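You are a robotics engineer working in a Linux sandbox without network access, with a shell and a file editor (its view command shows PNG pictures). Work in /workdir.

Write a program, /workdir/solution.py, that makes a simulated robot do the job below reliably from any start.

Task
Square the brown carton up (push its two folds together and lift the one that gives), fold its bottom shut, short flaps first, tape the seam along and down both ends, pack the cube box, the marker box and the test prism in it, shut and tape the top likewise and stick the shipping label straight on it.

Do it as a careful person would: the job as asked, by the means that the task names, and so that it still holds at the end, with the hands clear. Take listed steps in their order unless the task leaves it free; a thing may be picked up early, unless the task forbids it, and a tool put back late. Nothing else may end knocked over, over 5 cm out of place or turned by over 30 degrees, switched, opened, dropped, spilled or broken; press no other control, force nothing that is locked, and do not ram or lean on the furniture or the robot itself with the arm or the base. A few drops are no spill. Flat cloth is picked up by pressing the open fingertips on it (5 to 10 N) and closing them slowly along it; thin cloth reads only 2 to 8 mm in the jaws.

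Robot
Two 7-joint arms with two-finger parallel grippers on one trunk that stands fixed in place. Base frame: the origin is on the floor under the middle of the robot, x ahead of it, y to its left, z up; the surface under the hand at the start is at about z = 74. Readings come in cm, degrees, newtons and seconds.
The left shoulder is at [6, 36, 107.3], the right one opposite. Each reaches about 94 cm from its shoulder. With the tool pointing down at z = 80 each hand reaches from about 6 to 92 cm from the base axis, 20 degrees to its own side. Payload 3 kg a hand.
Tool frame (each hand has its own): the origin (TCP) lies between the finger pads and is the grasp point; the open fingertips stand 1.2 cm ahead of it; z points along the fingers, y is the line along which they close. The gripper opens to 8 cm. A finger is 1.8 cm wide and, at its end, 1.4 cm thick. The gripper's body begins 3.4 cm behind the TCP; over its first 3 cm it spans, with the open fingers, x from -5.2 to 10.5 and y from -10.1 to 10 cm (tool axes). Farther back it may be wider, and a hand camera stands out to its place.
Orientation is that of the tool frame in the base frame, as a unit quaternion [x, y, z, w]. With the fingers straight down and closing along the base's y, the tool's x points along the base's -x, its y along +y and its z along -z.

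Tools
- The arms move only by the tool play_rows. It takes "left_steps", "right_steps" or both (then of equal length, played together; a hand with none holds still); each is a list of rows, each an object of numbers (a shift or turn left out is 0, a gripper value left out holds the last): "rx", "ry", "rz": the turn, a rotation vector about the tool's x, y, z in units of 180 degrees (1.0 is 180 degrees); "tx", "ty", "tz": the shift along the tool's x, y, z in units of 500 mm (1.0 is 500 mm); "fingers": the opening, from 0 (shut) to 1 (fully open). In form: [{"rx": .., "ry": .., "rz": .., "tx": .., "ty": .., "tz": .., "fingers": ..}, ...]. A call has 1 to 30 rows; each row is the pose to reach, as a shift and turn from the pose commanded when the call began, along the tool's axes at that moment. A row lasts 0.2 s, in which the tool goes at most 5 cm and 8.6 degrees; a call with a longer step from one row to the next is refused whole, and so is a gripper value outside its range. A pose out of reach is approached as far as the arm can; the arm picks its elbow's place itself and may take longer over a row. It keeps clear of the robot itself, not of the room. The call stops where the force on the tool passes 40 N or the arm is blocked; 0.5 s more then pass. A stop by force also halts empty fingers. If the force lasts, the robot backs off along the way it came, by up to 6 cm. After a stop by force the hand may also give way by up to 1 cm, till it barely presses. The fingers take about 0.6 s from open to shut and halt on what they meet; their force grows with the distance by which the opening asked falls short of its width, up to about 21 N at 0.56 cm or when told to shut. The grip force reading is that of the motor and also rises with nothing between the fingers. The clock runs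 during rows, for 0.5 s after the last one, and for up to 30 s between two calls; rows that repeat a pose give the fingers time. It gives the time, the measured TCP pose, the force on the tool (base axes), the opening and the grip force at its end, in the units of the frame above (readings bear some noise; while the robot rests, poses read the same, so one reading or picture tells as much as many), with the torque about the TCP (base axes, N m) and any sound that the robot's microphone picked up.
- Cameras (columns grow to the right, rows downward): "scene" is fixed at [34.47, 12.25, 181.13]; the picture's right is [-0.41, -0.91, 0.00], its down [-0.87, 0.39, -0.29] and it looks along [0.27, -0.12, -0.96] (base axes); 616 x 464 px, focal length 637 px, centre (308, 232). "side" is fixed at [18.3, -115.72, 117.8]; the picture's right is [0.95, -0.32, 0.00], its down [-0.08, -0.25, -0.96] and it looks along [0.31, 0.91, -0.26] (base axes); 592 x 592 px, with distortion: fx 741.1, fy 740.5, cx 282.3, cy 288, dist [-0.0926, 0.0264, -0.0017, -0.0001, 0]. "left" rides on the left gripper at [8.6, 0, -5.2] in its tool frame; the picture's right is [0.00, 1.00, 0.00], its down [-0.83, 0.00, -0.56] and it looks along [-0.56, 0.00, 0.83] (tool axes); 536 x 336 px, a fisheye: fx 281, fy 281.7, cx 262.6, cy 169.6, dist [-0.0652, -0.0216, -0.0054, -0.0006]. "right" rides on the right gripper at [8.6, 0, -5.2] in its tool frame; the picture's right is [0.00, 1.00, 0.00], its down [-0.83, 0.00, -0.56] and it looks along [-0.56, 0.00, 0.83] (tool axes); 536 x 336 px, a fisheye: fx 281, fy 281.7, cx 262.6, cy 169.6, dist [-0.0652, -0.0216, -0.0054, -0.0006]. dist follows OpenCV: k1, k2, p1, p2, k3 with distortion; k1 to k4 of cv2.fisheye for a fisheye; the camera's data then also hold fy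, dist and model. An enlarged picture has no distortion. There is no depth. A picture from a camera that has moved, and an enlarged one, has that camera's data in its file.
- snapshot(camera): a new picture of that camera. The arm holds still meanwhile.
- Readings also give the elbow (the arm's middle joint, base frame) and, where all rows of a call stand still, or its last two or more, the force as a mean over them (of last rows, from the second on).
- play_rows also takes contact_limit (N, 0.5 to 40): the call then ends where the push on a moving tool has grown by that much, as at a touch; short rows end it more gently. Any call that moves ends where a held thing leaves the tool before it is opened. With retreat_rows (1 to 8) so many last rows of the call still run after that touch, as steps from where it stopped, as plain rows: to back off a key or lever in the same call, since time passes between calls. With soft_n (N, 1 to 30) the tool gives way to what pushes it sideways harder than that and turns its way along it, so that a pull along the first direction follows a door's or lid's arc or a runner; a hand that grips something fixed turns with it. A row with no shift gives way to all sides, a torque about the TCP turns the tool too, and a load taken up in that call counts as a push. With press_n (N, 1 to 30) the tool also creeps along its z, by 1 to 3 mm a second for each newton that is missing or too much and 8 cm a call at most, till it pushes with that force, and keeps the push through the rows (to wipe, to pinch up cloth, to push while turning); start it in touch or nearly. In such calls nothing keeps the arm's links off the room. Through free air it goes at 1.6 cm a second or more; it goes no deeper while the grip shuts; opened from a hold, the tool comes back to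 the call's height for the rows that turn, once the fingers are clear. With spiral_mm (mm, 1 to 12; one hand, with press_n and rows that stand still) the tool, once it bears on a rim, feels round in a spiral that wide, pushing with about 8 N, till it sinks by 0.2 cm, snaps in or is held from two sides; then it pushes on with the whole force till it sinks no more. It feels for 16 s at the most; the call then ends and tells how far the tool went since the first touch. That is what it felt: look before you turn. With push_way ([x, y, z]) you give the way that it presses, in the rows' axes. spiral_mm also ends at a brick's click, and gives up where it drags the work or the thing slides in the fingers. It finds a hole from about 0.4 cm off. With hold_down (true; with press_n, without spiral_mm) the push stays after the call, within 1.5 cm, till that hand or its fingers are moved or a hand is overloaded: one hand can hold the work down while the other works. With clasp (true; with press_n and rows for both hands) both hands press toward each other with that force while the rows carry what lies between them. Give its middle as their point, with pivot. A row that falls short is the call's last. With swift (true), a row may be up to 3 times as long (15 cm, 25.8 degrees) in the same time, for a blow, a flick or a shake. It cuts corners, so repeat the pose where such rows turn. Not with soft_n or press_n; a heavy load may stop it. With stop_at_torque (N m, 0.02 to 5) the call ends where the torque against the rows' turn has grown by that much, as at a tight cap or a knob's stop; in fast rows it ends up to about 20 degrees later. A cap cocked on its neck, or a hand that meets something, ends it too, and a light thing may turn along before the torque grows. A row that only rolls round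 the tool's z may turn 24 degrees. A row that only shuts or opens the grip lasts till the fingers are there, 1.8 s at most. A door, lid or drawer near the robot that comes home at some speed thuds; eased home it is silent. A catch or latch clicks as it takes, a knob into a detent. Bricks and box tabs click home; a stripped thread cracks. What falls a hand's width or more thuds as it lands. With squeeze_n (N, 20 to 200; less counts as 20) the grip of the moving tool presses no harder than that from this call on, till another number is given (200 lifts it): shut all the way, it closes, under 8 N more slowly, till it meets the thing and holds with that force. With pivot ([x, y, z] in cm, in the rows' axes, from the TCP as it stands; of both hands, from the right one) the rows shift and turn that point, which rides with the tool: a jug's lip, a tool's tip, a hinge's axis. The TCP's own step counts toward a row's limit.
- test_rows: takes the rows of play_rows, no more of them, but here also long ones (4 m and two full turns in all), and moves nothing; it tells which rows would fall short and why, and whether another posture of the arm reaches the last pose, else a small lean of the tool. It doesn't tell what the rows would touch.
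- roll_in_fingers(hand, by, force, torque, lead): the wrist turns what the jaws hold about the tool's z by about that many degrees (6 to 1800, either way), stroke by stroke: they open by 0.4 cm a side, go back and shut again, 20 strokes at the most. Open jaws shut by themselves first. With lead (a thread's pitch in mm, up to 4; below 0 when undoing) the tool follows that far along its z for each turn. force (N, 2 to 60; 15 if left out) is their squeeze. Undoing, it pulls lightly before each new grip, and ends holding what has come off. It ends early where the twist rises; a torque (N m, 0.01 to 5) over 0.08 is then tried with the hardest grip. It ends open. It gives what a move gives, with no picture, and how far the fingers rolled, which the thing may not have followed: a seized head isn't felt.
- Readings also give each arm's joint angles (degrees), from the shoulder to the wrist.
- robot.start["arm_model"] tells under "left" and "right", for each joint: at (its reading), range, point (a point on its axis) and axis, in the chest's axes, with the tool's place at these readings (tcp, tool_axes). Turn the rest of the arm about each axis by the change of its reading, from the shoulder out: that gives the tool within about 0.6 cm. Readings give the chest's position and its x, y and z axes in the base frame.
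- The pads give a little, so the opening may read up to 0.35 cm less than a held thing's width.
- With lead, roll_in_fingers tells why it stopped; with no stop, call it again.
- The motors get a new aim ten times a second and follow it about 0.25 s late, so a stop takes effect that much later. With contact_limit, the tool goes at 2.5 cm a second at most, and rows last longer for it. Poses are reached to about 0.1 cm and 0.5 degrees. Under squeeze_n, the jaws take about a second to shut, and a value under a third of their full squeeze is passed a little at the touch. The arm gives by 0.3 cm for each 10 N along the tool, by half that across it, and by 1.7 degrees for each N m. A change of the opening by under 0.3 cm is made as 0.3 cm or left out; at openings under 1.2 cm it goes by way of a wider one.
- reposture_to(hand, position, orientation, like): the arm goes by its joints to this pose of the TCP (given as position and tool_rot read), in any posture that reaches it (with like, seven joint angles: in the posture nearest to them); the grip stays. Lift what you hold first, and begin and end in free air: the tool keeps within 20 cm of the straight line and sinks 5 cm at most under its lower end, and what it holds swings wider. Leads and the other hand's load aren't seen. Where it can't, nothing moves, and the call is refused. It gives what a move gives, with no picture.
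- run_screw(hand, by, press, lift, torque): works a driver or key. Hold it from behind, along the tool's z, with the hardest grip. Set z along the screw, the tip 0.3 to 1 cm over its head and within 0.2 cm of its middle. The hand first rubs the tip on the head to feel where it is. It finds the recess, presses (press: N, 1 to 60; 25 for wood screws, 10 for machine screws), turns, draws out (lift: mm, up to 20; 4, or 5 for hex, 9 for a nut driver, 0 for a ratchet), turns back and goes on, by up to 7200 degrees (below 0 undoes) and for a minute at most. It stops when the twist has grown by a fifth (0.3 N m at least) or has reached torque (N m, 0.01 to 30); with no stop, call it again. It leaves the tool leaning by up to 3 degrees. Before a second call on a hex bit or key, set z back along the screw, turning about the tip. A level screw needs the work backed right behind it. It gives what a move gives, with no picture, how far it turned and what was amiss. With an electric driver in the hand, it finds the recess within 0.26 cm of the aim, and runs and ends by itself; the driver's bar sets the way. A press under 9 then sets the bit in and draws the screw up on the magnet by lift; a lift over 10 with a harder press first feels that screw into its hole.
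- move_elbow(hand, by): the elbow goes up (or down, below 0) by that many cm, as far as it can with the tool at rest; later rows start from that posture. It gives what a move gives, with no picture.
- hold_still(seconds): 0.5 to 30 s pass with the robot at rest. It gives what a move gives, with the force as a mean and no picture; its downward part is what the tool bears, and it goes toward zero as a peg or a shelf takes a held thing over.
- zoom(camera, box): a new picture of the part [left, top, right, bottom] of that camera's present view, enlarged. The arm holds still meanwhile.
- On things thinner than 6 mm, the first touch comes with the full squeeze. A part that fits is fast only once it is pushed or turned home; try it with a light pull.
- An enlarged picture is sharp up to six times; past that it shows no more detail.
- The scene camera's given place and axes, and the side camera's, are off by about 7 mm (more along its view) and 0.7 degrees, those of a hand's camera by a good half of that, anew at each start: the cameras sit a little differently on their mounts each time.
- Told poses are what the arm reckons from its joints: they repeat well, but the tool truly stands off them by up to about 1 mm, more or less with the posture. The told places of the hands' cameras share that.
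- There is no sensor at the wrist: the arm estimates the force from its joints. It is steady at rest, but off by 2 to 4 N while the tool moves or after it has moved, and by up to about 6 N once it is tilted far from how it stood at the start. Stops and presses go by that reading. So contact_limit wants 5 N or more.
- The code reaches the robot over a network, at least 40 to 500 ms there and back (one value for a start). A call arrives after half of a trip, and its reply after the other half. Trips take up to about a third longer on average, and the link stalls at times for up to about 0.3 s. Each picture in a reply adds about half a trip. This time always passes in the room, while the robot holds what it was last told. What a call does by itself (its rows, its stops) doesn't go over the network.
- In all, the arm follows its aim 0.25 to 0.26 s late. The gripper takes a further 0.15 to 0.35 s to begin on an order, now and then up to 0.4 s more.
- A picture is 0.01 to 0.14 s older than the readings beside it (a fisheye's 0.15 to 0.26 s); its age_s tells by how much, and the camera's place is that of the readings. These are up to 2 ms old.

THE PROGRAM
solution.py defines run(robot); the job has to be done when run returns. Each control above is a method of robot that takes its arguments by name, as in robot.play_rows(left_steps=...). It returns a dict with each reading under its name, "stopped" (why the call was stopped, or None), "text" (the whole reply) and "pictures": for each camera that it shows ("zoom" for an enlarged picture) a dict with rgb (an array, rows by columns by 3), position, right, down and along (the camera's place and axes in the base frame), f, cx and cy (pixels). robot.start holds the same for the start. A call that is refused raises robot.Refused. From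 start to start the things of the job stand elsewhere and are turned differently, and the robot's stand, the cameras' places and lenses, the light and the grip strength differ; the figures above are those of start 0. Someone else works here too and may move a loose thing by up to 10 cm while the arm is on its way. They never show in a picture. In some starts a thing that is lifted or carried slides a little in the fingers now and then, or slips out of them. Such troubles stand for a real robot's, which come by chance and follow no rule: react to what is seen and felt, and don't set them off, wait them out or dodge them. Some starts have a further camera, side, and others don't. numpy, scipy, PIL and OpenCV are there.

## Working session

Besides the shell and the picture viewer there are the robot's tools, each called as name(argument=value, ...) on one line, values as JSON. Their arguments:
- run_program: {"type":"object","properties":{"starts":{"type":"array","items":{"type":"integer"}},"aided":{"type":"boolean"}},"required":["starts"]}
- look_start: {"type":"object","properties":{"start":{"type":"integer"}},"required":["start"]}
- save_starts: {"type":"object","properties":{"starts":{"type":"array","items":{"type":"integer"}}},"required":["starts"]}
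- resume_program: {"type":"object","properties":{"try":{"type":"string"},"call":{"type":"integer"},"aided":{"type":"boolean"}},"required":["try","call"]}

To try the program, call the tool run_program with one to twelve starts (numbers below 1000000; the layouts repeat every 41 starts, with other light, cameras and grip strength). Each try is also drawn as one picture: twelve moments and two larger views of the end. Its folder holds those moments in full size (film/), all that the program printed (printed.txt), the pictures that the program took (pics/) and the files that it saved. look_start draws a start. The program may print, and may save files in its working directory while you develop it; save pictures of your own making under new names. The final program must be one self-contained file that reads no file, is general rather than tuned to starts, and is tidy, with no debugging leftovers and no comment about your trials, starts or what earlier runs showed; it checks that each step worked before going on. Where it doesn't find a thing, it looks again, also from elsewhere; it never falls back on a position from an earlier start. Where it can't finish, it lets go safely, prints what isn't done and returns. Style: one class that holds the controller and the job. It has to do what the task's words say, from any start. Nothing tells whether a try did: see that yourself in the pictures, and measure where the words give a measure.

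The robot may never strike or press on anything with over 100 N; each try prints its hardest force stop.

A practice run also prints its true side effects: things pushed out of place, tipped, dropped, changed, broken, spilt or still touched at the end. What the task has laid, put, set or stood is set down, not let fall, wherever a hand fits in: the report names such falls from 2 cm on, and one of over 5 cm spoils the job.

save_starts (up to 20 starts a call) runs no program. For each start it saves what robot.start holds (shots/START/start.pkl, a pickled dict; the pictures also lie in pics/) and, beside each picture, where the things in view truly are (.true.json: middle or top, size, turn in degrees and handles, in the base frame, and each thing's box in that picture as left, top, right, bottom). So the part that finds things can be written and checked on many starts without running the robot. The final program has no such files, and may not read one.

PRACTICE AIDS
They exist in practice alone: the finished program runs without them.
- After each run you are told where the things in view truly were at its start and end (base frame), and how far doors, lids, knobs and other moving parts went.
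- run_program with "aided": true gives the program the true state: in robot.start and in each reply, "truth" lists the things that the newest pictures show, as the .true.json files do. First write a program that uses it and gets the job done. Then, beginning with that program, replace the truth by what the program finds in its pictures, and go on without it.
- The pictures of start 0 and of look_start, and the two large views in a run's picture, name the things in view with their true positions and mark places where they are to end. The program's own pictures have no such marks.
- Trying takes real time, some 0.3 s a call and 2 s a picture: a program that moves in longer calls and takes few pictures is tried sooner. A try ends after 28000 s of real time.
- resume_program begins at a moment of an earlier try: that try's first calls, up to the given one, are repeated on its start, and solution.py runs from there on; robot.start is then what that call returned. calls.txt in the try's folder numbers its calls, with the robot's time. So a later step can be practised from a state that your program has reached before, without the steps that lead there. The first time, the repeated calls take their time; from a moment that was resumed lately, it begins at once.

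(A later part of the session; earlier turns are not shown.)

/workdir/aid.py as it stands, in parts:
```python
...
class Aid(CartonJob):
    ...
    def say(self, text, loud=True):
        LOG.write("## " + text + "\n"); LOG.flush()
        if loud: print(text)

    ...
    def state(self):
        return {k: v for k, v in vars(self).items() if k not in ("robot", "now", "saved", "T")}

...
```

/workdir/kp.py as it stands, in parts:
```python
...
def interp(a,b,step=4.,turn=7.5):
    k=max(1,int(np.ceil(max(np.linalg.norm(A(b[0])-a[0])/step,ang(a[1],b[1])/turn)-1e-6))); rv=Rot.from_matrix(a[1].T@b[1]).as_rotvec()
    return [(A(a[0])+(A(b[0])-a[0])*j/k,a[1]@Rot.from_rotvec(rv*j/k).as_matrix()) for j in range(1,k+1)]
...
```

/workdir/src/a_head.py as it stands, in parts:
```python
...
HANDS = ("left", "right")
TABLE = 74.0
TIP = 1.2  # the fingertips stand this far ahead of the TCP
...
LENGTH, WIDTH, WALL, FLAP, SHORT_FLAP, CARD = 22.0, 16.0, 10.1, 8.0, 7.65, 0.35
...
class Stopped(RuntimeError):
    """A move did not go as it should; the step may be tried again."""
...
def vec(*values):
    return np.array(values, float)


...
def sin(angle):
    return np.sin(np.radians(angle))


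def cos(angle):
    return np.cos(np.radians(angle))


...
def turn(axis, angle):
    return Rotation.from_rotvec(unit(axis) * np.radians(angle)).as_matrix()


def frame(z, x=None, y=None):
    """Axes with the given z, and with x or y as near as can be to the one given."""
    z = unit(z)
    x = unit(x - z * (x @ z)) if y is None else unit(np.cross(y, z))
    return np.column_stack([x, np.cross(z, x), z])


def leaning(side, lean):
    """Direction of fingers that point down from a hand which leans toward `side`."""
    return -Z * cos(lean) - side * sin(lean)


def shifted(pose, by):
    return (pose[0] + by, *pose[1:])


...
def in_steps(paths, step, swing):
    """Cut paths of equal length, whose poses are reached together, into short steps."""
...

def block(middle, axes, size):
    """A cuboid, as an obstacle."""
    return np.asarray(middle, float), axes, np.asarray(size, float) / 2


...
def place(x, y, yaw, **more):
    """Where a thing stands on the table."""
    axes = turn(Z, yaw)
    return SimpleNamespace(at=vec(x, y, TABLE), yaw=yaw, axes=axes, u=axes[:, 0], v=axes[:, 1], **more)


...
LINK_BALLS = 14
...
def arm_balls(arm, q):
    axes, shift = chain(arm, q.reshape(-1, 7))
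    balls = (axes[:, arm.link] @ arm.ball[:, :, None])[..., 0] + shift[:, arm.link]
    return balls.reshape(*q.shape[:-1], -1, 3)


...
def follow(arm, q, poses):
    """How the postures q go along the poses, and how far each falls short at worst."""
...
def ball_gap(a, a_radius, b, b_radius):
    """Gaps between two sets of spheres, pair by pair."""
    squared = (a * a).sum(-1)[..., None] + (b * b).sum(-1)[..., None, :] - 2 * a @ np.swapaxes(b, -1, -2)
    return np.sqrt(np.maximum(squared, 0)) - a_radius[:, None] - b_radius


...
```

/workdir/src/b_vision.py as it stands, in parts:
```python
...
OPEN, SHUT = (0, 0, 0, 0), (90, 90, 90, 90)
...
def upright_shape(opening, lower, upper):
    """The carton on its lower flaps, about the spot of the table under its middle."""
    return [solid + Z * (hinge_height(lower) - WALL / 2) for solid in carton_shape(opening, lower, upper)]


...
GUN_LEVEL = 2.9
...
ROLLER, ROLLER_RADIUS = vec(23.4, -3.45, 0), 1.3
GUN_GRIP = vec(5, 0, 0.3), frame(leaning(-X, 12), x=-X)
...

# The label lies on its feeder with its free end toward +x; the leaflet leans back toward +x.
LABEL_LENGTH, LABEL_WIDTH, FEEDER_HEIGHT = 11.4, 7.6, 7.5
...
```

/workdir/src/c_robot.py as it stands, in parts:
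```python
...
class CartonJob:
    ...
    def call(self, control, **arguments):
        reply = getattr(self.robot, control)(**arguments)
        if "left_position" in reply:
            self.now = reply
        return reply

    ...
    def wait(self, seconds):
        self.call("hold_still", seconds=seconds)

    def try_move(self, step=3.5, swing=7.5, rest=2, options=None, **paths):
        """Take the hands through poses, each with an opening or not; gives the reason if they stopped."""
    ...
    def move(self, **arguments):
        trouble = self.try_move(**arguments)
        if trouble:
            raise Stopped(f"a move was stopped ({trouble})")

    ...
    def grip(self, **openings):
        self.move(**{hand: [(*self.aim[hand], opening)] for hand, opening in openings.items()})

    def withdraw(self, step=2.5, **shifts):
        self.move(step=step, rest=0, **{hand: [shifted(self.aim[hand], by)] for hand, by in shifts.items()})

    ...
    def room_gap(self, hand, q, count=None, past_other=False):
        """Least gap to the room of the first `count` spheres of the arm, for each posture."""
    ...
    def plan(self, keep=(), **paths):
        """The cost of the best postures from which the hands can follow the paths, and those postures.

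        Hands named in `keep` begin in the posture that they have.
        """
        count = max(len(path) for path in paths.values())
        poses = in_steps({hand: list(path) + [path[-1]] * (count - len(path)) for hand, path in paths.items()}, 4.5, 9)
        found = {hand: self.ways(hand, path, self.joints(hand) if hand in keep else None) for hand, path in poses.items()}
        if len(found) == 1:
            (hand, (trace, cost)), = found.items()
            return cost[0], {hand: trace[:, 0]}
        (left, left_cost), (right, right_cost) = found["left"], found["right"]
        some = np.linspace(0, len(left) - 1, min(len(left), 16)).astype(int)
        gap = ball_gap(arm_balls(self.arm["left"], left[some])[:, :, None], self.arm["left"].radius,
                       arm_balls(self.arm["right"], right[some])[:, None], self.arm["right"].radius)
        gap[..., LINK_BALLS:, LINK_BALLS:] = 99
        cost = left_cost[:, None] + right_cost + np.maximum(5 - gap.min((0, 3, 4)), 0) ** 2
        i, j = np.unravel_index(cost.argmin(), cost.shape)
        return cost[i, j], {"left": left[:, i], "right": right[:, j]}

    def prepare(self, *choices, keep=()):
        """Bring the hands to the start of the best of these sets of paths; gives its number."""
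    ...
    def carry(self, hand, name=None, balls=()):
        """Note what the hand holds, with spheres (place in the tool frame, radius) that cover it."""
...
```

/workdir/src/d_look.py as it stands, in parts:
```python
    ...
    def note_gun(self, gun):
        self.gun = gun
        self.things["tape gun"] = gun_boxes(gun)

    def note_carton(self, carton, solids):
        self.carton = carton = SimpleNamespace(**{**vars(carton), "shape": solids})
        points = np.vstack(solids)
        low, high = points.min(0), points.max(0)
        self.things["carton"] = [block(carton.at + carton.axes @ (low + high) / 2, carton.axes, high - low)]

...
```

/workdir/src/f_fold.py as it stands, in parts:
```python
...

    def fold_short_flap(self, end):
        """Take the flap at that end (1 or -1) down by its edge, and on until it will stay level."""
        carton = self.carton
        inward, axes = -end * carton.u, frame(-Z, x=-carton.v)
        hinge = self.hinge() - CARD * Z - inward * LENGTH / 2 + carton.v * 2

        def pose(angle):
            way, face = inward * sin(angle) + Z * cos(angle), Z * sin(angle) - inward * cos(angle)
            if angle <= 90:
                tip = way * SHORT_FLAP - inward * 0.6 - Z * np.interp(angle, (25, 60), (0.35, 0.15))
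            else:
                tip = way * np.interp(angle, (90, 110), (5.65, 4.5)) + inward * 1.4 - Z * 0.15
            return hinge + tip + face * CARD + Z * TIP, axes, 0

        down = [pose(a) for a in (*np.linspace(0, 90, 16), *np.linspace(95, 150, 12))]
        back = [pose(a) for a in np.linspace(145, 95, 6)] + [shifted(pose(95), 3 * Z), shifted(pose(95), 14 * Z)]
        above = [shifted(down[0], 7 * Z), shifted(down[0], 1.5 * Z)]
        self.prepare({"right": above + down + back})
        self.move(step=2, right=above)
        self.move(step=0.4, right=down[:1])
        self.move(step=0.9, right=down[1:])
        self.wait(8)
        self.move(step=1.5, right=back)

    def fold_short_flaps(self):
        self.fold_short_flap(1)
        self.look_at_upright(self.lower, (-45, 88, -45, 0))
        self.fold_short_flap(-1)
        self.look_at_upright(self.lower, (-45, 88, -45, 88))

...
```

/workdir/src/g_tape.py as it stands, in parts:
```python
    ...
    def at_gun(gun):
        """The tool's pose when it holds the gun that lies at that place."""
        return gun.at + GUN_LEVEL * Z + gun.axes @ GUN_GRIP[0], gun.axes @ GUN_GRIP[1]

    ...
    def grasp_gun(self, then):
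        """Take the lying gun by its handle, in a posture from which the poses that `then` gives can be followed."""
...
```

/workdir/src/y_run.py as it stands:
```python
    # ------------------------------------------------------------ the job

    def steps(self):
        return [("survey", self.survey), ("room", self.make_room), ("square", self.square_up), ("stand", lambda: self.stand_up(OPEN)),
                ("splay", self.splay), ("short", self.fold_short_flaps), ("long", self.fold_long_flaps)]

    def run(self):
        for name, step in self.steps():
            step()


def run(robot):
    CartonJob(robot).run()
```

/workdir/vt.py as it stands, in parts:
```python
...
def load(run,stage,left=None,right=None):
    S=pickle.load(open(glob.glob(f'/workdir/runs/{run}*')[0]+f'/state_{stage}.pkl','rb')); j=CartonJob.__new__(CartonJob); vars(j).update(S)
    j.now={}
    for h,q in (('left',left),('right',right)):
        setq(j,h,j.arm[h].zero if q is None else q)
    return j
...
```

```bash
cd /workdir; python - <<'E'
import re
s=open('src/f_fold.py').read()
a=s.index('    def fold_short_flap(self, end):'); b=s.index('    def fold_short_flaps(self):')
s=s[:a]+'''    def fold_short_flap(self, end, upright=True):
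        """Take the flap at that end (1 or -1) down by its edge; then press it so far in that it stays level."""
        carton = self.carton
        inward, axes = -end * carton.u, frame(-Z, x=-carton.v)
        hinge = self.hinge() - CARD * Z - inward * LENGTH / 2 + carton.v * 2

        def pose(angle, reach, offset, press=0.15):
            way, face = inward * sin(angle) + Z * cos(angle), Z * sin(angle) - inward * cos(angle)
            return hinge + way * reach + face * CARD + inward * offset + Z * (TIP - press), axes, 0

        def by_edge(angle):
            if angle > 90:
                return pose(angle, SHORT_FLAP - 2, 1.4)
            return pose(angle, SHORT_FLAP, -0.6, np.interp(angle, (25, 60), (0.35, 0.15)))

        def by_face(angle):
            return pose(angle, 4.5, 1.4) if angle >= 90 else pose(angle, 7.3, -1.4)

        above = [shifted(by_edge(0), 7 * Z), shifted(by_edge(0), 1.5 * Z)]
        first = [by_edge(a) for a in (*range(0, 121, 6), *range(110, 50, -10))]
        second = [by_face(a) for a in range(55, 156, 5)]
        back = second[::-2] + [shifted(second[0], 10 * Z)]
        if upright:
            self.prepare({"right": above + first + second + back})
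            self.move(step=2, right=above)
            self.move(step=0.4, right=first[:1])
            self.move(step=0.9, rest=0, right=first[1:])
        else:
            self.prepare({"right": back[::-1] + back})
        self.move(step=0.9, right=second)
        self.wait(8)
        self.move(step=1.5, right=back)

'''+s[b:]
open('src/f_fold.py','w').write(s)
s=open('src/g_tape.py').read()
s+='''
    def raising(self, gun):
        """The tool's poses that stand the lying gun on its nose, which stays on the table and bears it meanwhile."""
        nose = vec(ROLLER[0] + 1.1, ROLLER[1], -GUN_LEVEL)
        start, end = gun.at + gun.axes @ (*nose[:2], 0), vec(gun.at[0] + 8, self.right_end + 12, TABLE)
        poses = []
        for share in np.linspace(0, 1, 13)[1:]:
            axes = turn(Z, gun.yaw + (self.station.yaw - 90 - gun.yaw) * share) @ turn(Y, 90 * share)
            at = start + (end - start) * share + Z * (0.1 + 3 * max(0, share - 0.6))
            poses.append((at + axes @ (self.gun_grip[0] - nose), axes @ self.gun_grip[1]))
        return poses

    def roller_at(self, along, height, tilt):
        """The tool's pose with the roller that far along the seam and over the top; tilt leans the handle forward."""
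        way = -self.carton.u
        x, y = -Z * cos(tilt) - way * sin(tilt), Z * sin(tilt) - way * cos(tilt)
        axes = np.column_stack([x, y, np.cross(x, y)])
        roller = self.hinge() + way * along + Z * (CARD + height)
        return roller + axes @ (self.gun_grip[0] - ROLLER), axes @ self.gun_grip[1]

    def taping_parts(self, sink=0.0):
        """The moves of a pass of tape, by name; `sink` is how much lower than reckoned the roller meets the top."""
        carton, top, r = self.carton, self.hinge() + CARD * Z, ROLLER_RADIUS
        wall = LENGTH / 2 + CARD + r

        def gun(*points):
            return [self.roller_at(along, height - sink, tilt) for along, height, tilt in points]

        def straddle(height, opening):
            return top - 9.3 * carton.u + Z * (height + TIP), frame(leaning(-carton.u, 5), x=-carton.u), opening

        def aside(height, out, lean=35):
            axes = frame(leaning(carton.v, lean), x=carton.v)
            return top - 6 * carton.u + carton.v * (6.3 + out) + Z * height - axes @ (0.9, 0, TIP), axes, 3

        return {
            "above": {"left": [straddle(10, 7.5)], "right": gun((-wall - 5, 6, 0))},
            "close": {"left": [straddle(5, 7.5), straddle(2, 7.5), straddle(0.3, 5)]},
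            "hold": {"left": [straddle(-0.8, 5)]},
            "lower": {"right": gun((-wall - 3, -3, -30), (-wall - 1.2, -5.8, -47))},
            "first end": {"right": gun((-wall + 0.7, -5.8, -47), (-wall + 0.7, -0.5, -47), (-wall + 0.7, r + 0.6, -47))},
            "over": {"right": gun((-wall + 1, r + 0.7, -3), (-10.6, r + 0.7, -3))},
            "touch": {"right": gun((-10.6, r - 1.2, -3))},
            "first half": {"right": gun((-10.6, r - 0.35, -3), (1, r - 0.35, -3))},
            "change": {"left": [shifted(straddle(3, 5), -carton.u), shifted(straddle(4, 3), 11 * carton.v - 4 * carton.u),
                                aside(4, 4), aside(1, 0)]},
            "steady": {"left": [aside(-0.75, 0)]},
            "second half": {"right": gun((10.8, r - 0.35, -3))},
            "round": {"right": gun((11, r + 0.3, 0), (wall, r + 0.3, 25), (wall + 0.5, r - 0.3, 65), (wall + 0.4, -0.8, 65))},
            "second end": {"right": gun((wall - 0.7, -1, 65), (wall - 0.7, -7.5, 65))},
            "cut": {"right": gun((wall - 0.7, -7.5, 38))},
            "leave": {"right": gun((wall + 3, -7.5, 38), (wall + 5, 8, 15))},
            "let go": {"left": [aside(5, 4), aside(14, 10)]},
        }

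    def take_gun(self):
        self.gun_grip = GUN_GRIP
        gun = self.grasp_gun(self.raising)
        self.move(step=2, swing=5, right=self.raising(gun))
        self.carry("right", "tape gun", gun_balls(self.gun_grip))
        self.withdraw(right=18 * Z)

    def tape(self):
        """Lay a strip up one end, along the seam and down the other end, while the left hand holds the carton."""
        parts = self.taping_parts()
        self.prepare(joined(*parts.values()))
        for name, step in (("above", 2), ("close", 0.8), ("hold", 0.4), ("lower", 1.5), ("first end", 0.5), ("over", 0.6)):
            self.move(step=step, swing=5, **parts[name])
        if not self.try_move(step=0.12, options={"contact_limit": 7}, **parts["touch"]):
            raise Stopped("the roller did not meet the carton")
        parts = self.taping_parts(self.roller_at(-10.6, ROLLER_RADIUS - 0.2, -3)[0][2] - self.pose("right")[0][2])
        for name, step in (("first half", 0.6), ("change", 2), ("steady", 0.4), ("second half", 0.6), ("round", 0.8),
                           ("second end", 0.5), ("cut", 0.5), ("leave", 1.5), ("let go", 2.5)):
            self.move(step=step, swing=7 if name == "change" else 4, **parts[name])
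'''
open('src/g_tape.py','w').write(s)
s=open('src/b_vision.py').read()
s=s.replace('''# The label lies on''','''def gun_balls(grip):
    """Spheres, in the tool frame, that cover the gun when the tool has this pose in the gun's frame."""
    return [((vec(x, y, 0) - grip[0]) @ grip[1], radius) for x, y, radius in ((-4, 0, 3), (12.6, 2.7, 6), (18.5, -1, 3.6), (22.5, -2.7, 3.6))]


# The label lies on''')
open('src/b_vision.py','w').write(s)
s=open('src/a_head.py').read()
s=s.replace('''def block(middle''','''def joined(*parts):
    """Moves of one hand or both, which follow each other, as a path of the same length for each hand."""
    paths = {hand: [next(part[hand][0] for part in parts if hand in part)] for hand in HANDS}
    for part in parts:
        count = max(map(len, part.values()))
        for hand, path in paths.items():
            path += part.get(hand, [])
            path += path[-1:] * (count - len(part.get(hand, [])))
    return paths


def block(middle''')
open('src/a_head.py','w').write(s)
s=open('src/c_robot.py').read()
s=s.replace("min(len(left), 16)","min(len(left), 24)")
open('src/c_robot.py','w').write(s)
s=open('src/y_run.py').read()
s=s.replace('("long", self.fold_long_flaps)]','("long", self.fold_long_flaps),\n                ("gun", self.take_gun), ("tape", self.tape)]')
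open('src/y_run.py','w').write(s)
E
cat > /tmp/p.py <<'E'
import sys; sys.path.insert(0,'/workdir')
from vt import *
j=load('044_start0','short',[34,-31,-2,139,3,64,-26],[16,-44,-12,147,-2,71,-51])
print(j.gun.at,j.right_end,j.station.at,j.leaflet.at)
j.gun_grip=GUN_GRIP
def info(h,poses,q):
    P=in_steps({h:poses},4.5,9)[h]; tr,sh=follow(j.arm[h],q[None],P); tr=tr[:,0]
    return f'short {sh[0]:.1f} gap {j.room_gap(h,tr,LINK_BALLS).min():.1f} lo {tr.min(0).round()} hi {tr.max(0).round()}'
for gx in (38,48,56,62):
    j.note_gun(place(gx,j.right_end+9,0)); g=j.at_gun(j.gun); P=[shifted(g,12*Z),g]+j.raising(j.gun); P+=[shifted(P[-1],18*Z)]
    c,t=j.plan(right=P); print(gx,'%.1f'%c,t['right'][0].round(),t['right'][-1].round(),info('right',P,t['right'][0]))
j.carry('right','tape gun',gun_balls(GUN_GRIP)); j.things={}
for lower in (OPEN,SHUT):
  for x in (42,48,55,62,69):
    j.lower=lower; j.note_carton(place(x,-10,-50),upright_shape(90,lower,SHUT)); parts=j.taping_parts(); P=joined(*parts.values())
    c,t=j.plan(**P); print(lower[0],x,'%.1f'%c)
    for h in HANDS: print('    ',h,t[h][0].round(),info(h,P[h],t[h][0]))
    L,R=arm_balls(j.arm['left'],t['left']),arm_balls(j.arm['right'],t['right']); G=ball_gap(L,j.arm['left'].radius,R,j.arm['right'].radius)
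    i=np.unravel_index(G.argmin(),G.shape); print('     all',G.min().round(1),i,len(G)); G[:,14:,14:]=99; i=np.unravel_index(G.argmin(),G.shape); print('     links',G.min().round(1),i)
E
python /tmp/p.py; ./mk first=short last=long from=044_start0:splay plans
```

```text
[ 49.48 -63.33  74.  ] -72.33333333333333 [ 54.33 -10.    74.  ] [78.36 -8.96 74.  ]
38 1.3 [ 50. -44. -97. 146. -65.  39.   5.] [ 35. -64. -79. 137.  20.  47.  85.] short 0.0 gap 10.2 lo [  35.  -70. -124.  115.  -86.   28.    5.] hi [ 88. -41. -79. 146.  20.  69.  85.]
48 0.9 [-11.  13. -18. 135.  25.  24. -51.] [-17.   6. -34. 121.  83.  86.  54.] short 0.0 gap 11.3 lo [-22.   6. -34.  90.  24.  11. -67.] hi [ 14.  40.  -5. 135.  92.  92.  54.]
56 1.0 [-15.  22. -12. 121.  21.  28. -43.] [-28.  15. -16. 109.  86.  81.  58.] short 0.0 gap 11.3 lo [-30.  15. -24.  66.  20.  16. -50.] hi [  5.  52.  -5. 121.  93.  93.  58.]
62 48.0 [  4.  34. -31. 107.  36.  37. -49.] [-34.  22.  -6.  99.  87.  76.  61.] short 0.8 gap 11.3 lo [-35.  22. -37.  21.  34.  28. -56.] hi [ 15.  77.  -5. 107.  92. 106.  65.]
0 42 344.8
     left [-25. -34.  72. 134.  39.  59. -26.] short 0.0 gap 7.3 lo [ -40.  -34.   58.  110.   20.   42. -119.] hi [-20.  23.  94. 144.  44.  78. -26.]
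     right [  82.  -61.  -78.  135. -144.   -3.  -97.] short 0.0 gap -14.2 lo [  82.  -85. -111.  119. -151.  -19. -101.] hi [ 139.   10.  -45.  165. -116.   74.  -75.]
     all -0.2 (np.int64(70), np.int64(10), np.int64(26)) 76
     links -0.2 (np.int64(70), np.int64(10), np.int64(26))
0 48 182.9
     left [ -0.  -5.  47. 129.   5.  49.  -6.] short 0.0 gap 11.7 lo [ -16.   -5.   42.   97.  -12.   34. -118.] hi [  1.  27.  50. 137.  24.  82.   6.]
     right [  93.  -58.  -84.  123. -149.   -6.  -92.] short 0.0 gap -9.0 lo [  93.  -84. -112.  104. -155.  -23. -100.] hi [ 138.   15.  -51.  157. -124.   68.  -75.]
     all -0.2 (np.int64(70), np.int64(10), np.int64(26)) 76
     links -0.2 (np.int64(70), np.int64(10), np.int64(26))
0 55 69.2
     left [ -3.   7.  46. 119.  -6.  51.  -4.] short 0.0 gap 9.9 lo [ -24.    7.   41.   77.  -19.   39. -106.] hi [  1.  46.  59. 125.   4.  88.   5.]
     right [ 107.  -56.  -92.  106. -154.  -11.  -85.] short 0.3 gap -2.8 lo [ 104.  -83. -114.   84. -158.  -30.  -96.] hi [ 140.   25.  -57.  149. -133.   60.  -63.]
     all -0.3 (np.int64(70), np.int64(10), np.int64(26)) 76
     links -0.3 (np.int64(70), np.int64(10), np.int64(26))
0 62 620.1
     left [  2.  17.  39. 106. -12.  55.  -4.] short 0.1 gap 11.0 lo [ -18.   17.   35.   36.  -20.   43. -107.] hi [  5.  62.  56. 113.  -5. 106.   0.]
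     right [ 122.  -56. -101.   86. -164.  -17.  -74.] short 6.2 gap 4.6 lo [ 114.  -86. -116.   50. -164.  -33. -104.] hi [ 164.   -9.  -70.  141. -139.   75.  -53.]
     all -0.3 (np.int64(70), np.int64(10), np.int64(26)) 76
     links -0.3 (np.int64(70), np.int64(10), np.int64(26))
0 69 1501.3
     left [-20.  55.  80.  88. -56.  78.  13.] short 7.7 gap 3.4 lo [ -42.   35.   61.   14.  -63.   68. -108.] hi [ 10.  85.  87. 122.  -4. 109.  16.]
     right [ 61.  49. -80. 100. 132.  68.  79.] short 4.8 gap -9.0 lo [  29.   38. -102.   84.  132.   19.   41.] hi [130.  99. -54. 126. 164.  82. 114.]
     all -0.2 (np.int64(48), np.int64(22), np.int64(26)) 76
     links 0.1 (np.int64(70), np.int64(10), np.int64(26))
90 42 470.9
     left [ -5.  -4.  58. 141.   6.  37.  -2.] short 0.0 gap 4.7 lo [ -43.   -4.   45.  116.  -33.   24. -105.] hi [  3.  45.  77. 148.  10.  65.  26.]
     right [ -94.   72.   93.  139. -154.    3. -101.] short 1.0 gap -15.2 lo [ -94.   54.   63.  113. -164.  -20. -115.] hi [  10.   94.  113.  170. -143.  113.  -89.]
     all -0.1 (np.int64(48), np.int64(22), np.int64(26)) 76
     links -0.1 (np.int64(70), np.int64(10), np.int64(26))
90 48 277.4
     left [ -4.   6.  51. 133.  -7.  38.   2.] short 0.0 gap 4.0 lo [ -36.    6.   39.  102.  -30.   27. -101.] hi [  6.  54.  73. 139.  -7.  72.  19.]
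     right [ -85.   71.   89.  127. -153.    1. -102.] short 0.9 gap -9.8 lo [ -85.   53.   63.   99. -164.  -25. -117.] hi [   1.   93.  110.  162. -140.  105.  -87.]
     all -0.1 (np.int64(48), np.int64(22), np.int64(26)) 76
     links 0.1 (np.int64(70), np.int64(10), np.int64(26))
90 55 212.6
     left [ -8.  17.  51. 123. -19.  43.   5.] short 0.0 gap 4.8 lo [ -31.   17.   39.   83.  -34.   32. -100.] hi [  2.  65.  71. 127. -19.  82.  15.]
     right [ -72.   67.   85.  110. -164.   -5.  -87.] short 1.7 gap -2.8 lo [ -74.   47.   62.   77. -164.  -31. -116.] hi [  -4.   94.  108.  152. -147.   94.  -71.]
     all -0.1 (np.int64(48), np.int64(22), np.int64(26)) 76
     links 0.3 (np.int64(70), np.int64(10), np.int64(26))
90 62 1011.7
     left [  6.  23.  34. 111. -16.  46.  -2.] short 0.0 gap 10.0 lo [ -18.   23.   28.   53.  -24.   35. -108.] hi [ 11.  64.  56. 114. -12.  94.   3.]
     right [ -59.   67.   79.   92. -164.  -12.  -85.] short 10.2 gap 4.2 lo [ -65.   36.   58.   36. -164.  -33. -116.] hi [  -6.   96.  102.  143. -151.   84.  -61.]
     all -0.3 (np.int64(70), np.int64(10), np.int64(26)) 76
     links -0.3 (np.int64(70), np.int64(10), np.int64(26))
90 69 1889.0
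     left [-92. -64. 101.  92.  68.  76. -49.] short 6.2 gap 12.2 lo [-155.  -81.  101.   15.   54.   68. -147.] hi [-91. -45. 140.  96.  76. 108. -49.]
     right [ 57.  49. -72. 103. 136.  68.  71.] short 9.2 gap -10.7 lo [ 25.  32. -96.  80. 136.  17.  28.] hi [131.  99. -47. 128. 164.  81. 107.]
     all -6.9 (np.int64(68), np.int64(8), np.int64(25)) 76
     links -6.9 (np.int64(68), np.int64(8), np.int64(25))
resume 044_start0 call 82
```

```bash
cd /workdir; cat ks.py; cat old/ks2.py old/ks3.py; cat kp.py | head -60; python - <<'E'
import pickle
s=pickle.load(open('/workdir/shots/0/start.pkl','rb'))
print(s['arm_model']['right']['range'])
E
```

```text
from kp import *
import sys,time
ROLLER=A([23.4,-3.45,0]); GRIP=A([5.0,0,0.3])
def gun(roller,psi,t,tau):
    gx=-Z*cd(psi)-t*sd(psi); gy=-t*cd(psi)+Z*sd(psi); G=np.column_stack([gx,gy,np.cross(gx,gy)])
    return A(roller)+G@(GRIP-ROLLER),G@frame(-Z*cd(tau)+X*sd(tau),x=-X)
def longpose(H,o,a,out=0,xs=1):
    lean=np.interp(a,[5,45],[0,40]); R=frame(-Z*cd(lean)-o*sd(lean),x=o*xs); n=o*cd(a)+Z*sd(a); e=-o*sd(a)+Z*cd(a); P=H+o*(8+out)+n*.35
    return P+e*(7 if a<=50 else 4.7)-R@A([0,0,1.2]),R
def gaps(h,Q,boxes):
    k=KIN[h]; B=k.balls(Q.reshape(-1,7)); g=np.minimum(np.minimum(56-B[...,1],B[...,2]-72),99)
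    g[:,20:]=99
    for box in boxes: g=np.minimum(g,box_gap(B,box))
    for y in(36,-36):
        d=np.hypot(B[...,0]-6,B[...,1]-y)-7; d=np.hypot(np.maximum(d,0),np.maximum(B[...,2]-107,0))
        if (y>0)==(h=='left'): d[:,:8]=99
        g=np.minimum(g,d)
    return (g-k.rad).min(1).reshape(Q.shape[:-1])
def cands(h,path,boxes,K=12):
    k=KIN[h]; ps=dense(path,5,10); q=k.postures(*ps[0],n=120)
    if not len(q): return None
    Q,err=k.follow(q,ps); marg=np.minimum(Q-k.lim[:,0],k.lim[:,1]-Q).min((0,2)); gap=gaps(h,Q,boxes).min(0)
    sp=np.abs(np.diff(Q,axis=0)).max((0,2))
    sc=np.minimum(np.minimum(marg/4,gap),np.minimum((40-sp)/3,8))-np.maximum(err-.3,0)*10
    o=np.argsort(-sc)[:K]; return Q[:,o],sc[o],marg[o],gap[o]
def one(h,path,boxes):
    c=cands(h,path,boxes); return -99 if c is None else c[1][0]
def two(pl,pr,boxes):
    a,b=cands('left',pl,boxes,20),cands('right',pr,boxes,20)
    if a is None or b is None: return -99
    n=8; ia=np.linspace(0,len(a[0])-1,n).round().astype(int); ib=np.linspace(0,len(b[0])-1,n).round().astype(int)
    BA=KIN['left'].balls(a[0][ia].reshape(-1,7)).reshape(n,-1,24,3)[:,:,3:]; BB=KIN['right'].balls(b[0][ib].reshape(-1,7)).reshape(n,-1,24,3)[:,:,3:]
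    r=KIN['left'].rad[3:]
    D=(np.linalg.norm(BA[:,:,None,:,None]-BB[:,None,:,None,:],axis=-1)-r[:,None]-r).min((0,3,4))
    S=np.minimum(np.minimum(a[1][:,None],b[1]),D); return S.max()
def phases(xe,xc,yc,phi,top,tau=30):
    t=A([-cd(phi),sd(phi),0]); s=np.cross(t,Z); c=A([xc,yc,top]); L=xe+37
    R=rot(Y,30); boxes=[(A([L+7.6,-15,87.2])+R@X*3,R,A([3,27,15.3])),(A([xe+30,22,77.7]),np.eye(3),A([10,10,3.8]))]
    g=lambda a,z,psi:gun(c+t*a+Z*z,psi,t,tau)
    tape=[g(-14,-5.5,-45),g(-12.5,1.5,-45),g(-9,1,0),g(2,1,0),g(11,1,5),g(12.6,0,65),g(12.6,-5.5,65),g(12.6,-5.5,35)]
    o={}
    o['tape']=one('right',tape,boxes)
    Rh=frame(-Z*cd(45)-t*sd(45),x=Z); hold=[(c+t*9+Z*6,Rh),(c+t*9+Z*1.3,Rh),(c+t*9+Z*1.2,Rh)]
    o['hold']=two(hold,tape[:4],boxes)
    Rh=frame(-Z*cd(40)-s*sd(40),x=Z); hold=[(c+s*6+Z*2,Rh),(c+s*6+Z*1.3,Rh),(c+s*6+Z*1.2,Rh)]
    o['side']=two(hold,tape,boxes)
    aa=(-40,0,20,45,70,90); o['F3']=two([longpose(c,s,a) for a in aa],[longpose(c,-s,a) for a in aa],boxes)
    if top>90:
      for nm,ax,hw in(('turnS',s,8.35),('turnT',t,11.35)):
        best=-99
        for sg in(1,-1):
          for xl in(1,-1):
            P={}
            for h,d in(('left',ax),('right',-ax)):
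                P[h]=[]
                for a in range(0,181,15):
                    K=rot(ax*sg,a); tl=25*cd(a); z=np.interp(a,[0,45,135,180],[86,92,92,81])
                    R=K@frame(-d*cd(tl)-Z*sd(tl),x=-Z*xl); P[h].append((A([xc,yc,z])+d*hw-R@Z*1.2,R))
            best=max(best,two(P['left'],P['right'],boxes))
        o[nm]=best
    return o
if __name__=='__main__':
  for xe,xc in((30,48),(40,55),(50,65)):
    for phi in(0,25,45,65,90):
        for yc in(-20,-8):
            t0=time.time(); a=phases(xe,xc,yc,phi,92.5); b=phases(xe,xc,yc,phi,84.8)
            print(xe,xc,yc,'phi',phi,' '.join('%s %5.1f'%kv for kv in a.items()),'|',' '.join('%5.1f'%v for v in b.values()),flush=True)
from ks import *
def lp(H,o,a,lmax,r=4.2):
    lean=np.interp(a,[5,45],[0,lmax]); R=frame(-Z*cd(lean)-o*sd(lean),x=o); n=o*cd(a)+Z*sd(a); e=-o*sd(a)+Z*cd(a); P=H+o*8+n*.35
    return P+e*(7 if a<=20 else r)-R@A([0,0,1.2]),R
def ph(xe,xc,yc,phi,top,tau=30):
    t=A([-cd(phi),sd(phi),0]); s=np.cross(t,Z); c=A([xc,yc,top]); L=xe+37
    R=rot(Y,30); boxes=[(A([L+7.6,-15,87.2])+R@X*3,R,A([3,27,15.3])),(A([xe+30,22,77.7]),np.eye(3),A([10,10,3.8]))]
    g=lambda a,z,psi:gun(c+t*a+Z*z,psi,t,tau); o={}
    aa=(-50,0,20,45,65,80)
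    for nm,sg in(('Lfar',1),('Lnear',-1)):
        for lf,ln in((0,50),(25,25)):
            o[nm+str(lf)]=two([lp(c,s*sg,a,lf if sg>0 else ln) for a in aa],[lp(c,-s*sg,a,ln if sg>0 else lf) for a in aa],boxes)
    end=[g(9,1.3,65),g(12.6,0,65),g(12.6,-5.5,65),g(12.6,-5.5,35)]
    o['behind']=max(two([(c-t*5+Z*z,frame(-Z,x=xd)) for z in(3,1.3,1.2)],end,boxes) for xd in(s,-s,-t))
    return o
for xe,dx in((30,17),(40,12),(50,0)):
    for phi in(55,70,90,105):
        xc=xe+max(dx,11.35*abs(cd(phi))+8.35*sd(phi)+1)
        for yc in(-20,-10):
            a=ph(xe,xc,yc,phi,92.5); b=ph(xe,xc,yc,phi,84.8)
            print(xe,round(xc),yc,'phi',phi,' '.join('%s %5.1f'%kv for kv in a.items()),'|',' '.join('%5.1f'%v for v in b.values()),flush=True)
from ks import *
def pair(a,b,ib):
    BA=KIN['left'].balls(a[0][-1])[:,3:]; BB=KIN['right'].balls(b[0][ib].reshape(-1,7)).reshape(len(ib),-1,24,3)[:,:,3:]; r=KIN['left'].rad[3:]
    D=(np.linalg.norm(BA[None,:,None,:,None]-BB[:,None,:,None,:],axis=-1)-r[:,None]-r).min((0,3,4))
    S=np.minimum(np.minimum(a[1][:,None],b[1]),D); i,j=np.unravel_index(S.argmax(),S.shape); return S[i,j],D[i,j],a[0][-1,i],b[0][-1,j],b[0][0,j]
for xe,xc in((30,47),(40,52),(50,59.5)):
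  for yc in(-18,-10):
    for top in(92.5,84.8):
      for tau in(0,30):
        t=Y; s=X; c=A([xc,yc,top]); L=xe+37; R=rot(Y,30); boxes=[(A([L+7.6,-15,87.2])+R@X*3,R,A([3,27,15.3]))]
        g=lambda a,z,psi:gun(c+t*a+Z*z,psi,t,tau)
        tape=[g(-14,-5.5,-45),g(-12.5,1.5,-45),g(-9,1,0),g(2,1,0),g(8,1,5),g(8,1,65),g(12.6,0,65),g(12.6,-5.5,65),g(12.6,-5.5,35)]
        b=cands('right',tape,boxes,30); n=len(b[0]); ib=np.linspace(n-9,n-1,5).astype(int); res=[]
        for a in(-5,0):
            for nm,d in(('v',-Z),('L20',-Z*cd(20)-t*sd(20)),('N20',-Z*cd(20)+s*sd(20)),('F15',-Z*cd(15)-s*sd(15))):
                for xn,xd in(('-t',-t),('s',s),('-s',-s)):
                    A_=cands('left',[(c+t*a+Z*z,frame(d,x=xd)) for z in(2,1.2)],boxes,20)
                    if A_ is not None: res.append((*pair(A_,b,ib),a,nm,xn))
        res.sort(key=lambda r:-r[0])
        print(xe,yc,top,'tau',tau,'tape %.1f'%b[1][0],[(round(r[0],1),*r[5:]) for r in res[:3]],res[0][2].astype(int) if res else '',res[0][4].astype(int) if res else '',flush=True)
import numpy as np, json, cv2
from scipy.spatial.transform import Rotation as Rot
np.set_printoptions(precision=2, suppress=True, linewidth=170)
X,Y,Z=np.eye(3)
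A=np.array
def unit(v):
    v=np.asarray(v,float); return v/np.linalg.norm(v)
def rot(axis,deg): return Rot.from_rotvec(unit(axis)*np.radians(deg)).as_matrix()
def frame(z,x=None,y=None):
    z=unit(z)
    if x is not None:
        x=unit(np.asarray(x,float)-z*np.dot(x,z)); y=np.cross(z,x)
    else:
        y=unit(np.asarray(y,float)-z*np.dot(y,z)); x=np.cross(y,z)
    return np.column_stack([x,y,z])
DOWN=frame(-Z,x=-X)
def ang(Ra,Rb): return np.degrees(Rot.from_matrix(Ra.T@Rb).magnitude())
def sd(a): return np.sin(np.radians(a))
def cd(a): return np.cos(np.radians(a))
class Arm:
    def __init__(s,m,chest):
        s.at=A(m['at']); s.lim=A(m['range']); s.pt=A(m['point'])+chest; s.ax=A([unit(a) for a in m['axis']])
        s.p0=A(m['tcp'])+chest; s.R0=Rot.from_matrix(A(m['tool_axes']).T).as_matrix()
    def fk(s,q):
        R=np.eye(3); t=np.zeros(3); P=[]; W=[]
        Rs=Rot.from_rotvec(s.ax*np.radians(A(q)-s.at)[:,None]).as_matrix()
        for i in range(7):
            P.append(R@s.pt[i]+t); W.append(R@s.ax[i])
            t=t+R@(s.pt[i]-Rs[i]@s.pt[i]); R=R@Rs[i]
        return R@s.p0+t,R@s.R0,A(P),A(W)
    def ik(s,p,R,q,n=60,bias=None):
        q=A(q,float)
        for i in range(n):
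            p1,R1,P,W=s.fk(q)
            e=np.r_[(p-p1)/30,Rot.from_matrix(R@R1.T).as_rotvec()]
            if np.abs(e).max()<3e-4 and (bias is None or i>25): break
            J=np.vstack([np.cross(W,p1-P).T/30,W.T]); m=np.linalg.norm(e)
            if m>.3: e*=.3/m
            Ji=J.T@np.linalg.inv(J@J.T+1e-3*np.eye(6)); d=Ji@e
            if bias is not None and i<25:
                nv=np.linalg.svd(J)[2][-1]; d+=nv*np.clip(nv@np.radians(bias(q))*.5,-.15,.15)
            q=np.clip(q+np.degrees(d),s.lim[:,0]+1,s.lim[:,1]-1)
        p1,R1,_,_=s.fk(q)
        return q,np.linalg.norm(p-p1)+ang(R,R1)*.3
MODEL={'left': {'at': [-0.31, -7.1, -1.43, 126.65, -0.24, 60.35, -1.69], 'range': [[-164.0, 164.0], [-99.0, 99.0], [-164.0, 164.0], [6.0, 174.0], [-164.0, 164.0], [-33.0, 179.0], [-209.0, 119.0]], 'point': [[6.0, 36.0, 0.0], [6.0, 36.0, 0.0], [2.1, 35.98, 31.36], [10.28, 36.23, 32.38], [47.74, 37.33, 20.61], [47.74, 37.33, 20.61], [56.55, 37.58, 9.93]], 'axis': [[0.0, 0.0, -1.0], [-0.0054, 1.0, 0.0], [0.1236, 0.0007, -0.9923], [-0.0302, 0.9995, -0.0031], [-0.8696, -0.0248, 0.4932], [-0.0281, 0.9996, 0.0006], [-0.0017, -0.0006, 1.0]], 'slides': [False, False, False, False, False, False, False], 'tcp': [56.57, 37.59, -0.07], 'tool_axes': [[-1.0, 0.0014, -0.0017], [0.0014, 1.0, 0.0006], [0.0017, 0.0006, -1.0]]}, 'right': {'at': [15.77, -1.66, 5.5, 125.62, 0.24, 56.06, 21.12], 'range': [[-164.0, 164.0], [-99.0, 99.0], [-164.0, 164.0], [6.0, 174.0], [-164.0, 164.0], [-33.0, 179.0], [-209.0, 119.0]], 'point': [[6.0, -36.0, 0.0], [6.0, -36.0, 0.0], [5.12, -36.25, 31.59], [12.8, -33.26, 31.83], [46.79, -20.07, 17.21], [46.79, -20.07, 17.21], [54.99, -16.89, 6.51]], 'axis': [[0.0, 0.0, 1.0], [-0.2718, 0.9624, 0.0], [-0.0279, -0.0079, 0.9996], [-0.3628, 0.9319, -0.0028], [0.7734, 0.2995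, -0.5587], [-0.3607, 0.9327, 0.0006], [-0.0007, 0.0004, -1.0]], 'slides': [False, False, False, False, False, False, False], 'tcp': [54.98, -16.89, -3.49], 'tool_axes': [[-1.0, -0.0004, 0.0007], [-0.0004, 1.0, 0.0004], [-0.0007, 0.0004, -1.0]]}}
ARM={h:Arm(MODEL[h],A([0,0,107.3])) for h in MODEL}
def interp(a,b,step=4.,turn=7.5):
    k=max(1,int(np.ceil(max(np.linalg.norm(A(b[0])-a[0])/step,ang(a[1],b[1])/turn)-1e-6))); rv=Rot.from_matrix(a[1].T@b[1]).as_rotvec()
    return [(A(a[0])+(A(b[0])-a[0])*j/k,a[1]@Rot.from_rotvec(rv*j/k).as_matrix()) for j in range(1,k+1)]
def follow(h,q,path,verbose=True):
    arm=ARM[h]; cur=arm.fk(q)[:2]; worst=0; marg=999
    for w in path:
        for p,R in interp(cur,w,3,6):
            q,e=arm.ik(p,R,q,n=12); worst=max(worst,e); marg=min(marg,(q-arm.lim[:,0]).min(),(arm.lim[:,1]-q).min())
        cur=(A(w[0],float),w[1])
        if verbose: P=arm.fk(q)[2]; print(h,np.round(q).astype(int),'err %.1f marg %.0f'%(worst,marg),'elbow',P[3].round(),'wrist',P[4].round())
    return q,worst,marg
class Bot:
    def __init__(s,robot):
        s.robot=robot; s.r=robot.start; s.T={}; s.cmd={}; s.n=0; s.imgs=[]
[[-164.0, 164.0], [-99.0, 99.0], [-164.0, 164.0], [6.0, 174.0], [-164.0, 164.0], [-33.0, 179.0], [-209.0, 119.0]]
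```

View /workdir/start0/pics/000_side.png

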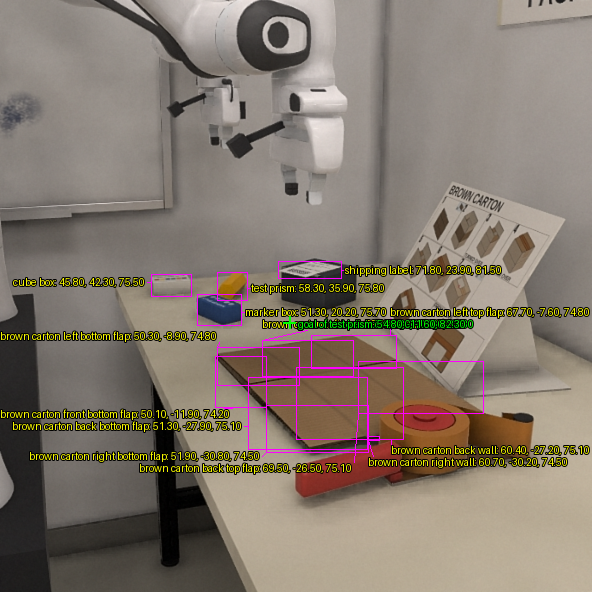

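```bash
cd /workdir; ls runs/044_start0 runs/044_start0/film
```

```text
runs/044_start0:
calls.txt
film
film.png
log.txt
pics
printed.txt
solution.py
state_failed.pkl
state_short.pkl
state_splay.pkl
state_stand.pkl
views.pkl

runs/044_start0/film:
00_109s.png
01_116s.png
02_134s.png
03_141s.png
04_154s.png
05_176s.png
06_187s.png
07_214s.png
08_227s.png
09_239s.png
10_269s.png
11_279s.png
```

View /workdir/runs/044_start0/film.png

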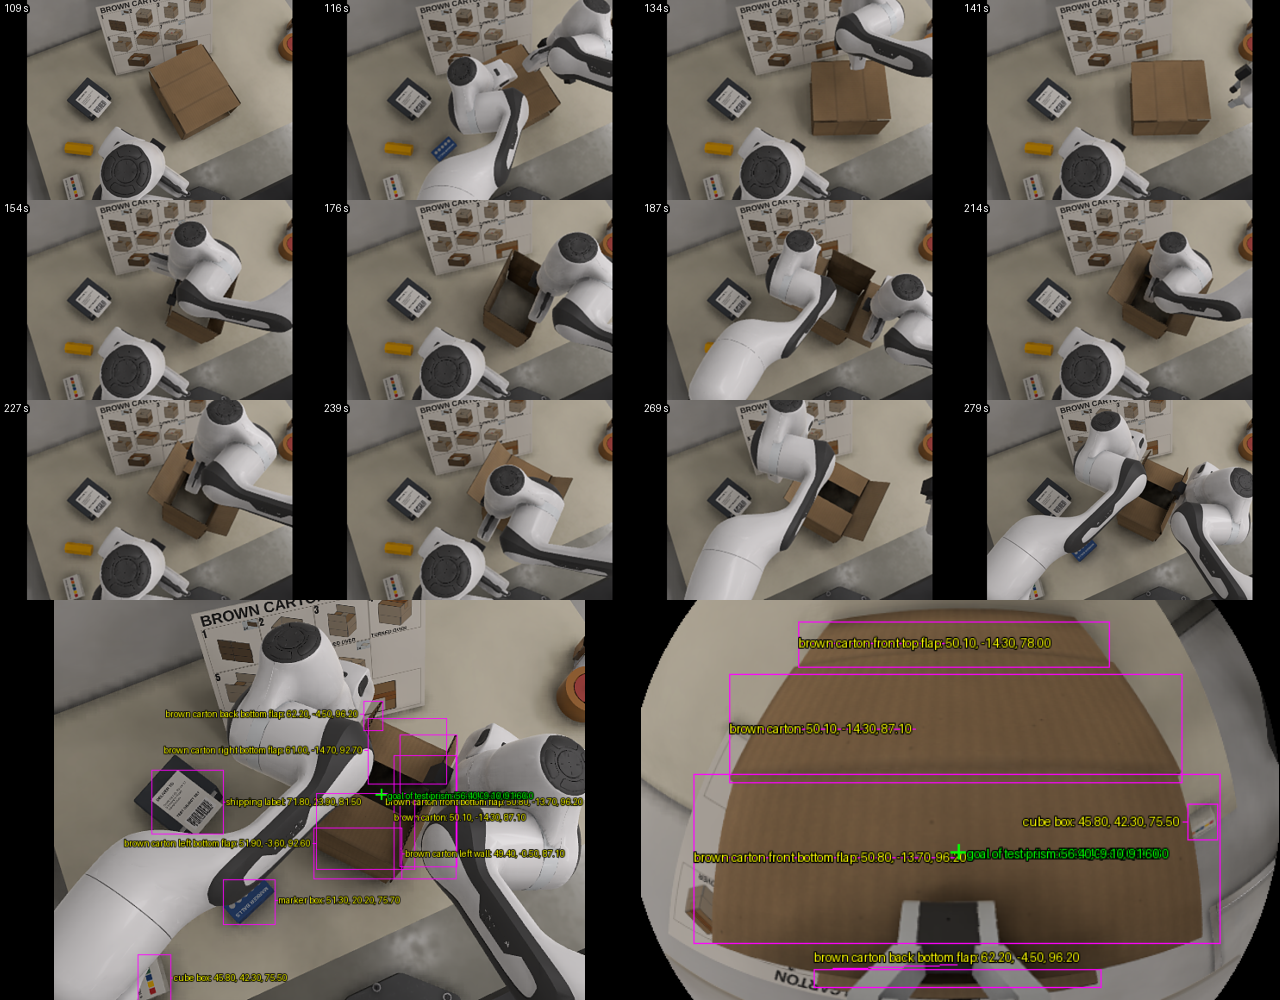

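```bash
cd /workdir; cat > ex1.py <<'E'

_long = Aid.fold_long_flaps
def _ex(self):
    _long(self)
    pickle.dump(self.state(), open("state_long0.pkl", "wb")); self.say("long0 %d" % self.ncall)
    self.prepare({"right": [(vec(62, -20, 112), frame(leaning(X, 45), x=X))]})
    self.call("snapshot", camera="right")
Aid.fold_long_flaps = _ex
E
./mk first=short last=long from=044_start0:splay plans ex1.py
```

```text
resume 044_start0 call 82
```

resume_program(try="044_start0", call=82, aided=true)

```text
start 0: the program ran to its end; ended at 321 s after 40 calls; force stops 0; side effects: none; picture: runs/045_start0/film.png
truly, at the start (base frame, cm): brown carton middle [59.2, -11.2, 74.2], turned -86.0 degrees; cube box middle [45.8, 42.3, 75.5], turned -3.0 degrees; brown carton inside top [54.8, -11.6, 82.3], turned -86.0 degrees; marker box middle [51.3, 20.2, 75.7], turned 110.0 degrees; test prism middle [58.3, 35.9, 75.8], turned 150.0 degrees; shipping label middle [71.8, 23.9, 81.5], turned -61.0 degrees; brown carton left bottom flap middle [50.3, -8.9, 74.8], turned to 0.0 degrees (shut 90.0, open 0.0); brown carton front bottom flap middle [50.1, -11.9, 74.2], turned to 0.0 degrees (shut 90.0, open 0.0); brown carton left wall middle [59.0, -8.2, 74.8], turned to 2.0 degrees (shut 90.0, open 0.0); brown carton back bottom flap middle [51.3, -27.9, 75.1], turned to 0.0 degrees (shut 90.0, open 0.0); brown carton back wall middle [60.4, -27.2, 75.1], turned to 178.0 degrees (shut 90.0, open 0.0); brown carton right bottom flap middle [51.9, -30.8, 74.5], turned to -0.0 degrees (shut 90.0, open 0.0); brown carton right wall middle [60.7, -30.2, 74.5], turned to 2.0 degrees (shut 90.0, open 0.0); brown carton left top flap middle [67.7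, -7.6, 74.8], turned to 0.0 degrees (shut 90.0, open 0.0); brown carton front top flap middle [68.3, -10.5, 74.2], turned to 0.0 degrees (shut 90.0, open 0.0); brown carton back top flap middle [69.5, -26.5, 75.1], turned to 0.0 degrees (shut 90.0, open 0.0)
truly, at the end (base frame, cm): brown carton middle [49.1, -14.8, 87.1], turned -53.0 degrees; cube box middle [45.8, 42.3, 75.5], turned -3.0 degrees; brown carton inside top [55.6, -9.9, 91.6], turned -53.0 degrees; marker box middle [51.3, 20.2, 75.7], turned 110.0 degrees; test prism middle [58.3, 35.9, 75.8], turned 150.0 degrees; shipping label middle [71.8, 23.9, 81.5], turned -61.0 degrees; brown carton right bottom flap middle [59.9, -15.6, 92.1], turned to 86.4 degrees (shut 90.0, open 0.0); brown carton front bottom flap middle [51.3, -13.1, 95.2], turned to 43.2 degrees (shut 90.0, open 0.0); brown carton back bottom flap middle [60.1, -6.5, 95.4], turned to 39.3 degrees (shut 90.0, open 0.0); brown carton right wall middle [62.4, -18.8, 87.1], turned to 89.7 degrees (shut 90.0, open 0.0); brown carton left bottom flap middle [51.3, -4.2, 92.0], turned to 88.1 degrees (shut 90.0, open 0.0); brown carton back wall middle [62.1, -5.0, 87.1], turned to 90.3 degrees (shut 90.0, open 0.0); brown carton left wall middle [48.9, -1.0, 87.1], turned to 89.7 degrees (shut 90.0, open 0.0); brown carton right top flap middle [62.4, -18.8, 78.4], turned to 0.0 degrees (shut 90.0, open 0.0); brown carton front top flap middle [49.1, -14.8, 78.0], turned to 0.3 degrees (shut 90.0, open 0.0); brown carton back top flap middle [62.1, -5.0, 78.0], turned to 0.7 degrees (shut 90.0, open 0.0)
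truly, parts that move: brown carton left bottom flap turns from 90 (shut) to 0 (open) degrees: 0 at the start, 0 to 145.9 on the way, 88.1 at the end; brown carton front bottom flap turns from 90 (shut) to 0 (open) degrees: 0 at the start, -90 to 80.4 on the way, 43.2 at the end; brown carton left wall turns from 90 (shut) to 0 (open) degrees: 2 at the start, 2 to 91.8 on the way, 89.7 at the end; brown carton back bottom flap turns from 90 (shut) to 0 (open) degrees: 0 at the start, -90.5 to 76.9 on the way, 39.3 at the end; brown carton back wall turns from 90 (shut) to 0 (open) degrees: 178 at the start, 88.2 to 178 on the way, 90.3 at the end; brown carton right bottom flap turns from 90 (shut) to 0 (open) degrees: -0 at the start, -0 to 137 on the way, 86.4 at the end; brown carton right wall turns from 90 (shut) to 0 (open) degrees: 2 at the start, 2 to 91.8 on the way, 89.7 at the end; brown carton left top flap turns from 90 (shut) to 0 (open) degrees: 0 at the start, 0 to 0 on the way, -0 at the end
saw [ 55.9 -10.5] y-51.9 o87.7 f[-43.  88. -44.   0.] s0.92 | C[49.1, -15.6, 87.1] y-52 t90 I[55.6, -10.6, 91.6] w[87.6] b-46,82,-46,-0 t1,0,-,-0 
saw [55.9 -9.9] y-51.7 o87.6 f[-43.  88. -44.  89.] s0.93 | C[49.1, -14.9, 87.1] y-52 t90 I[55.5, -9.9, 91.6] w[87.6] b-45,82,-46,88 t1,-,-,-0 
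== short call 107 t 276 cpu 1
saw [55.7 -9.6] y-52.6 o90.1 f[42. 88. 40. 88.] s0.95 | C[49.1, -14.8, 87.1] y-53 t90 I[55.6, -9.9, 91.6] w[89.7] b43,86,39,88 t0,-,-,-0 
long0 119
== long call 122 t 320 cpu 1
```

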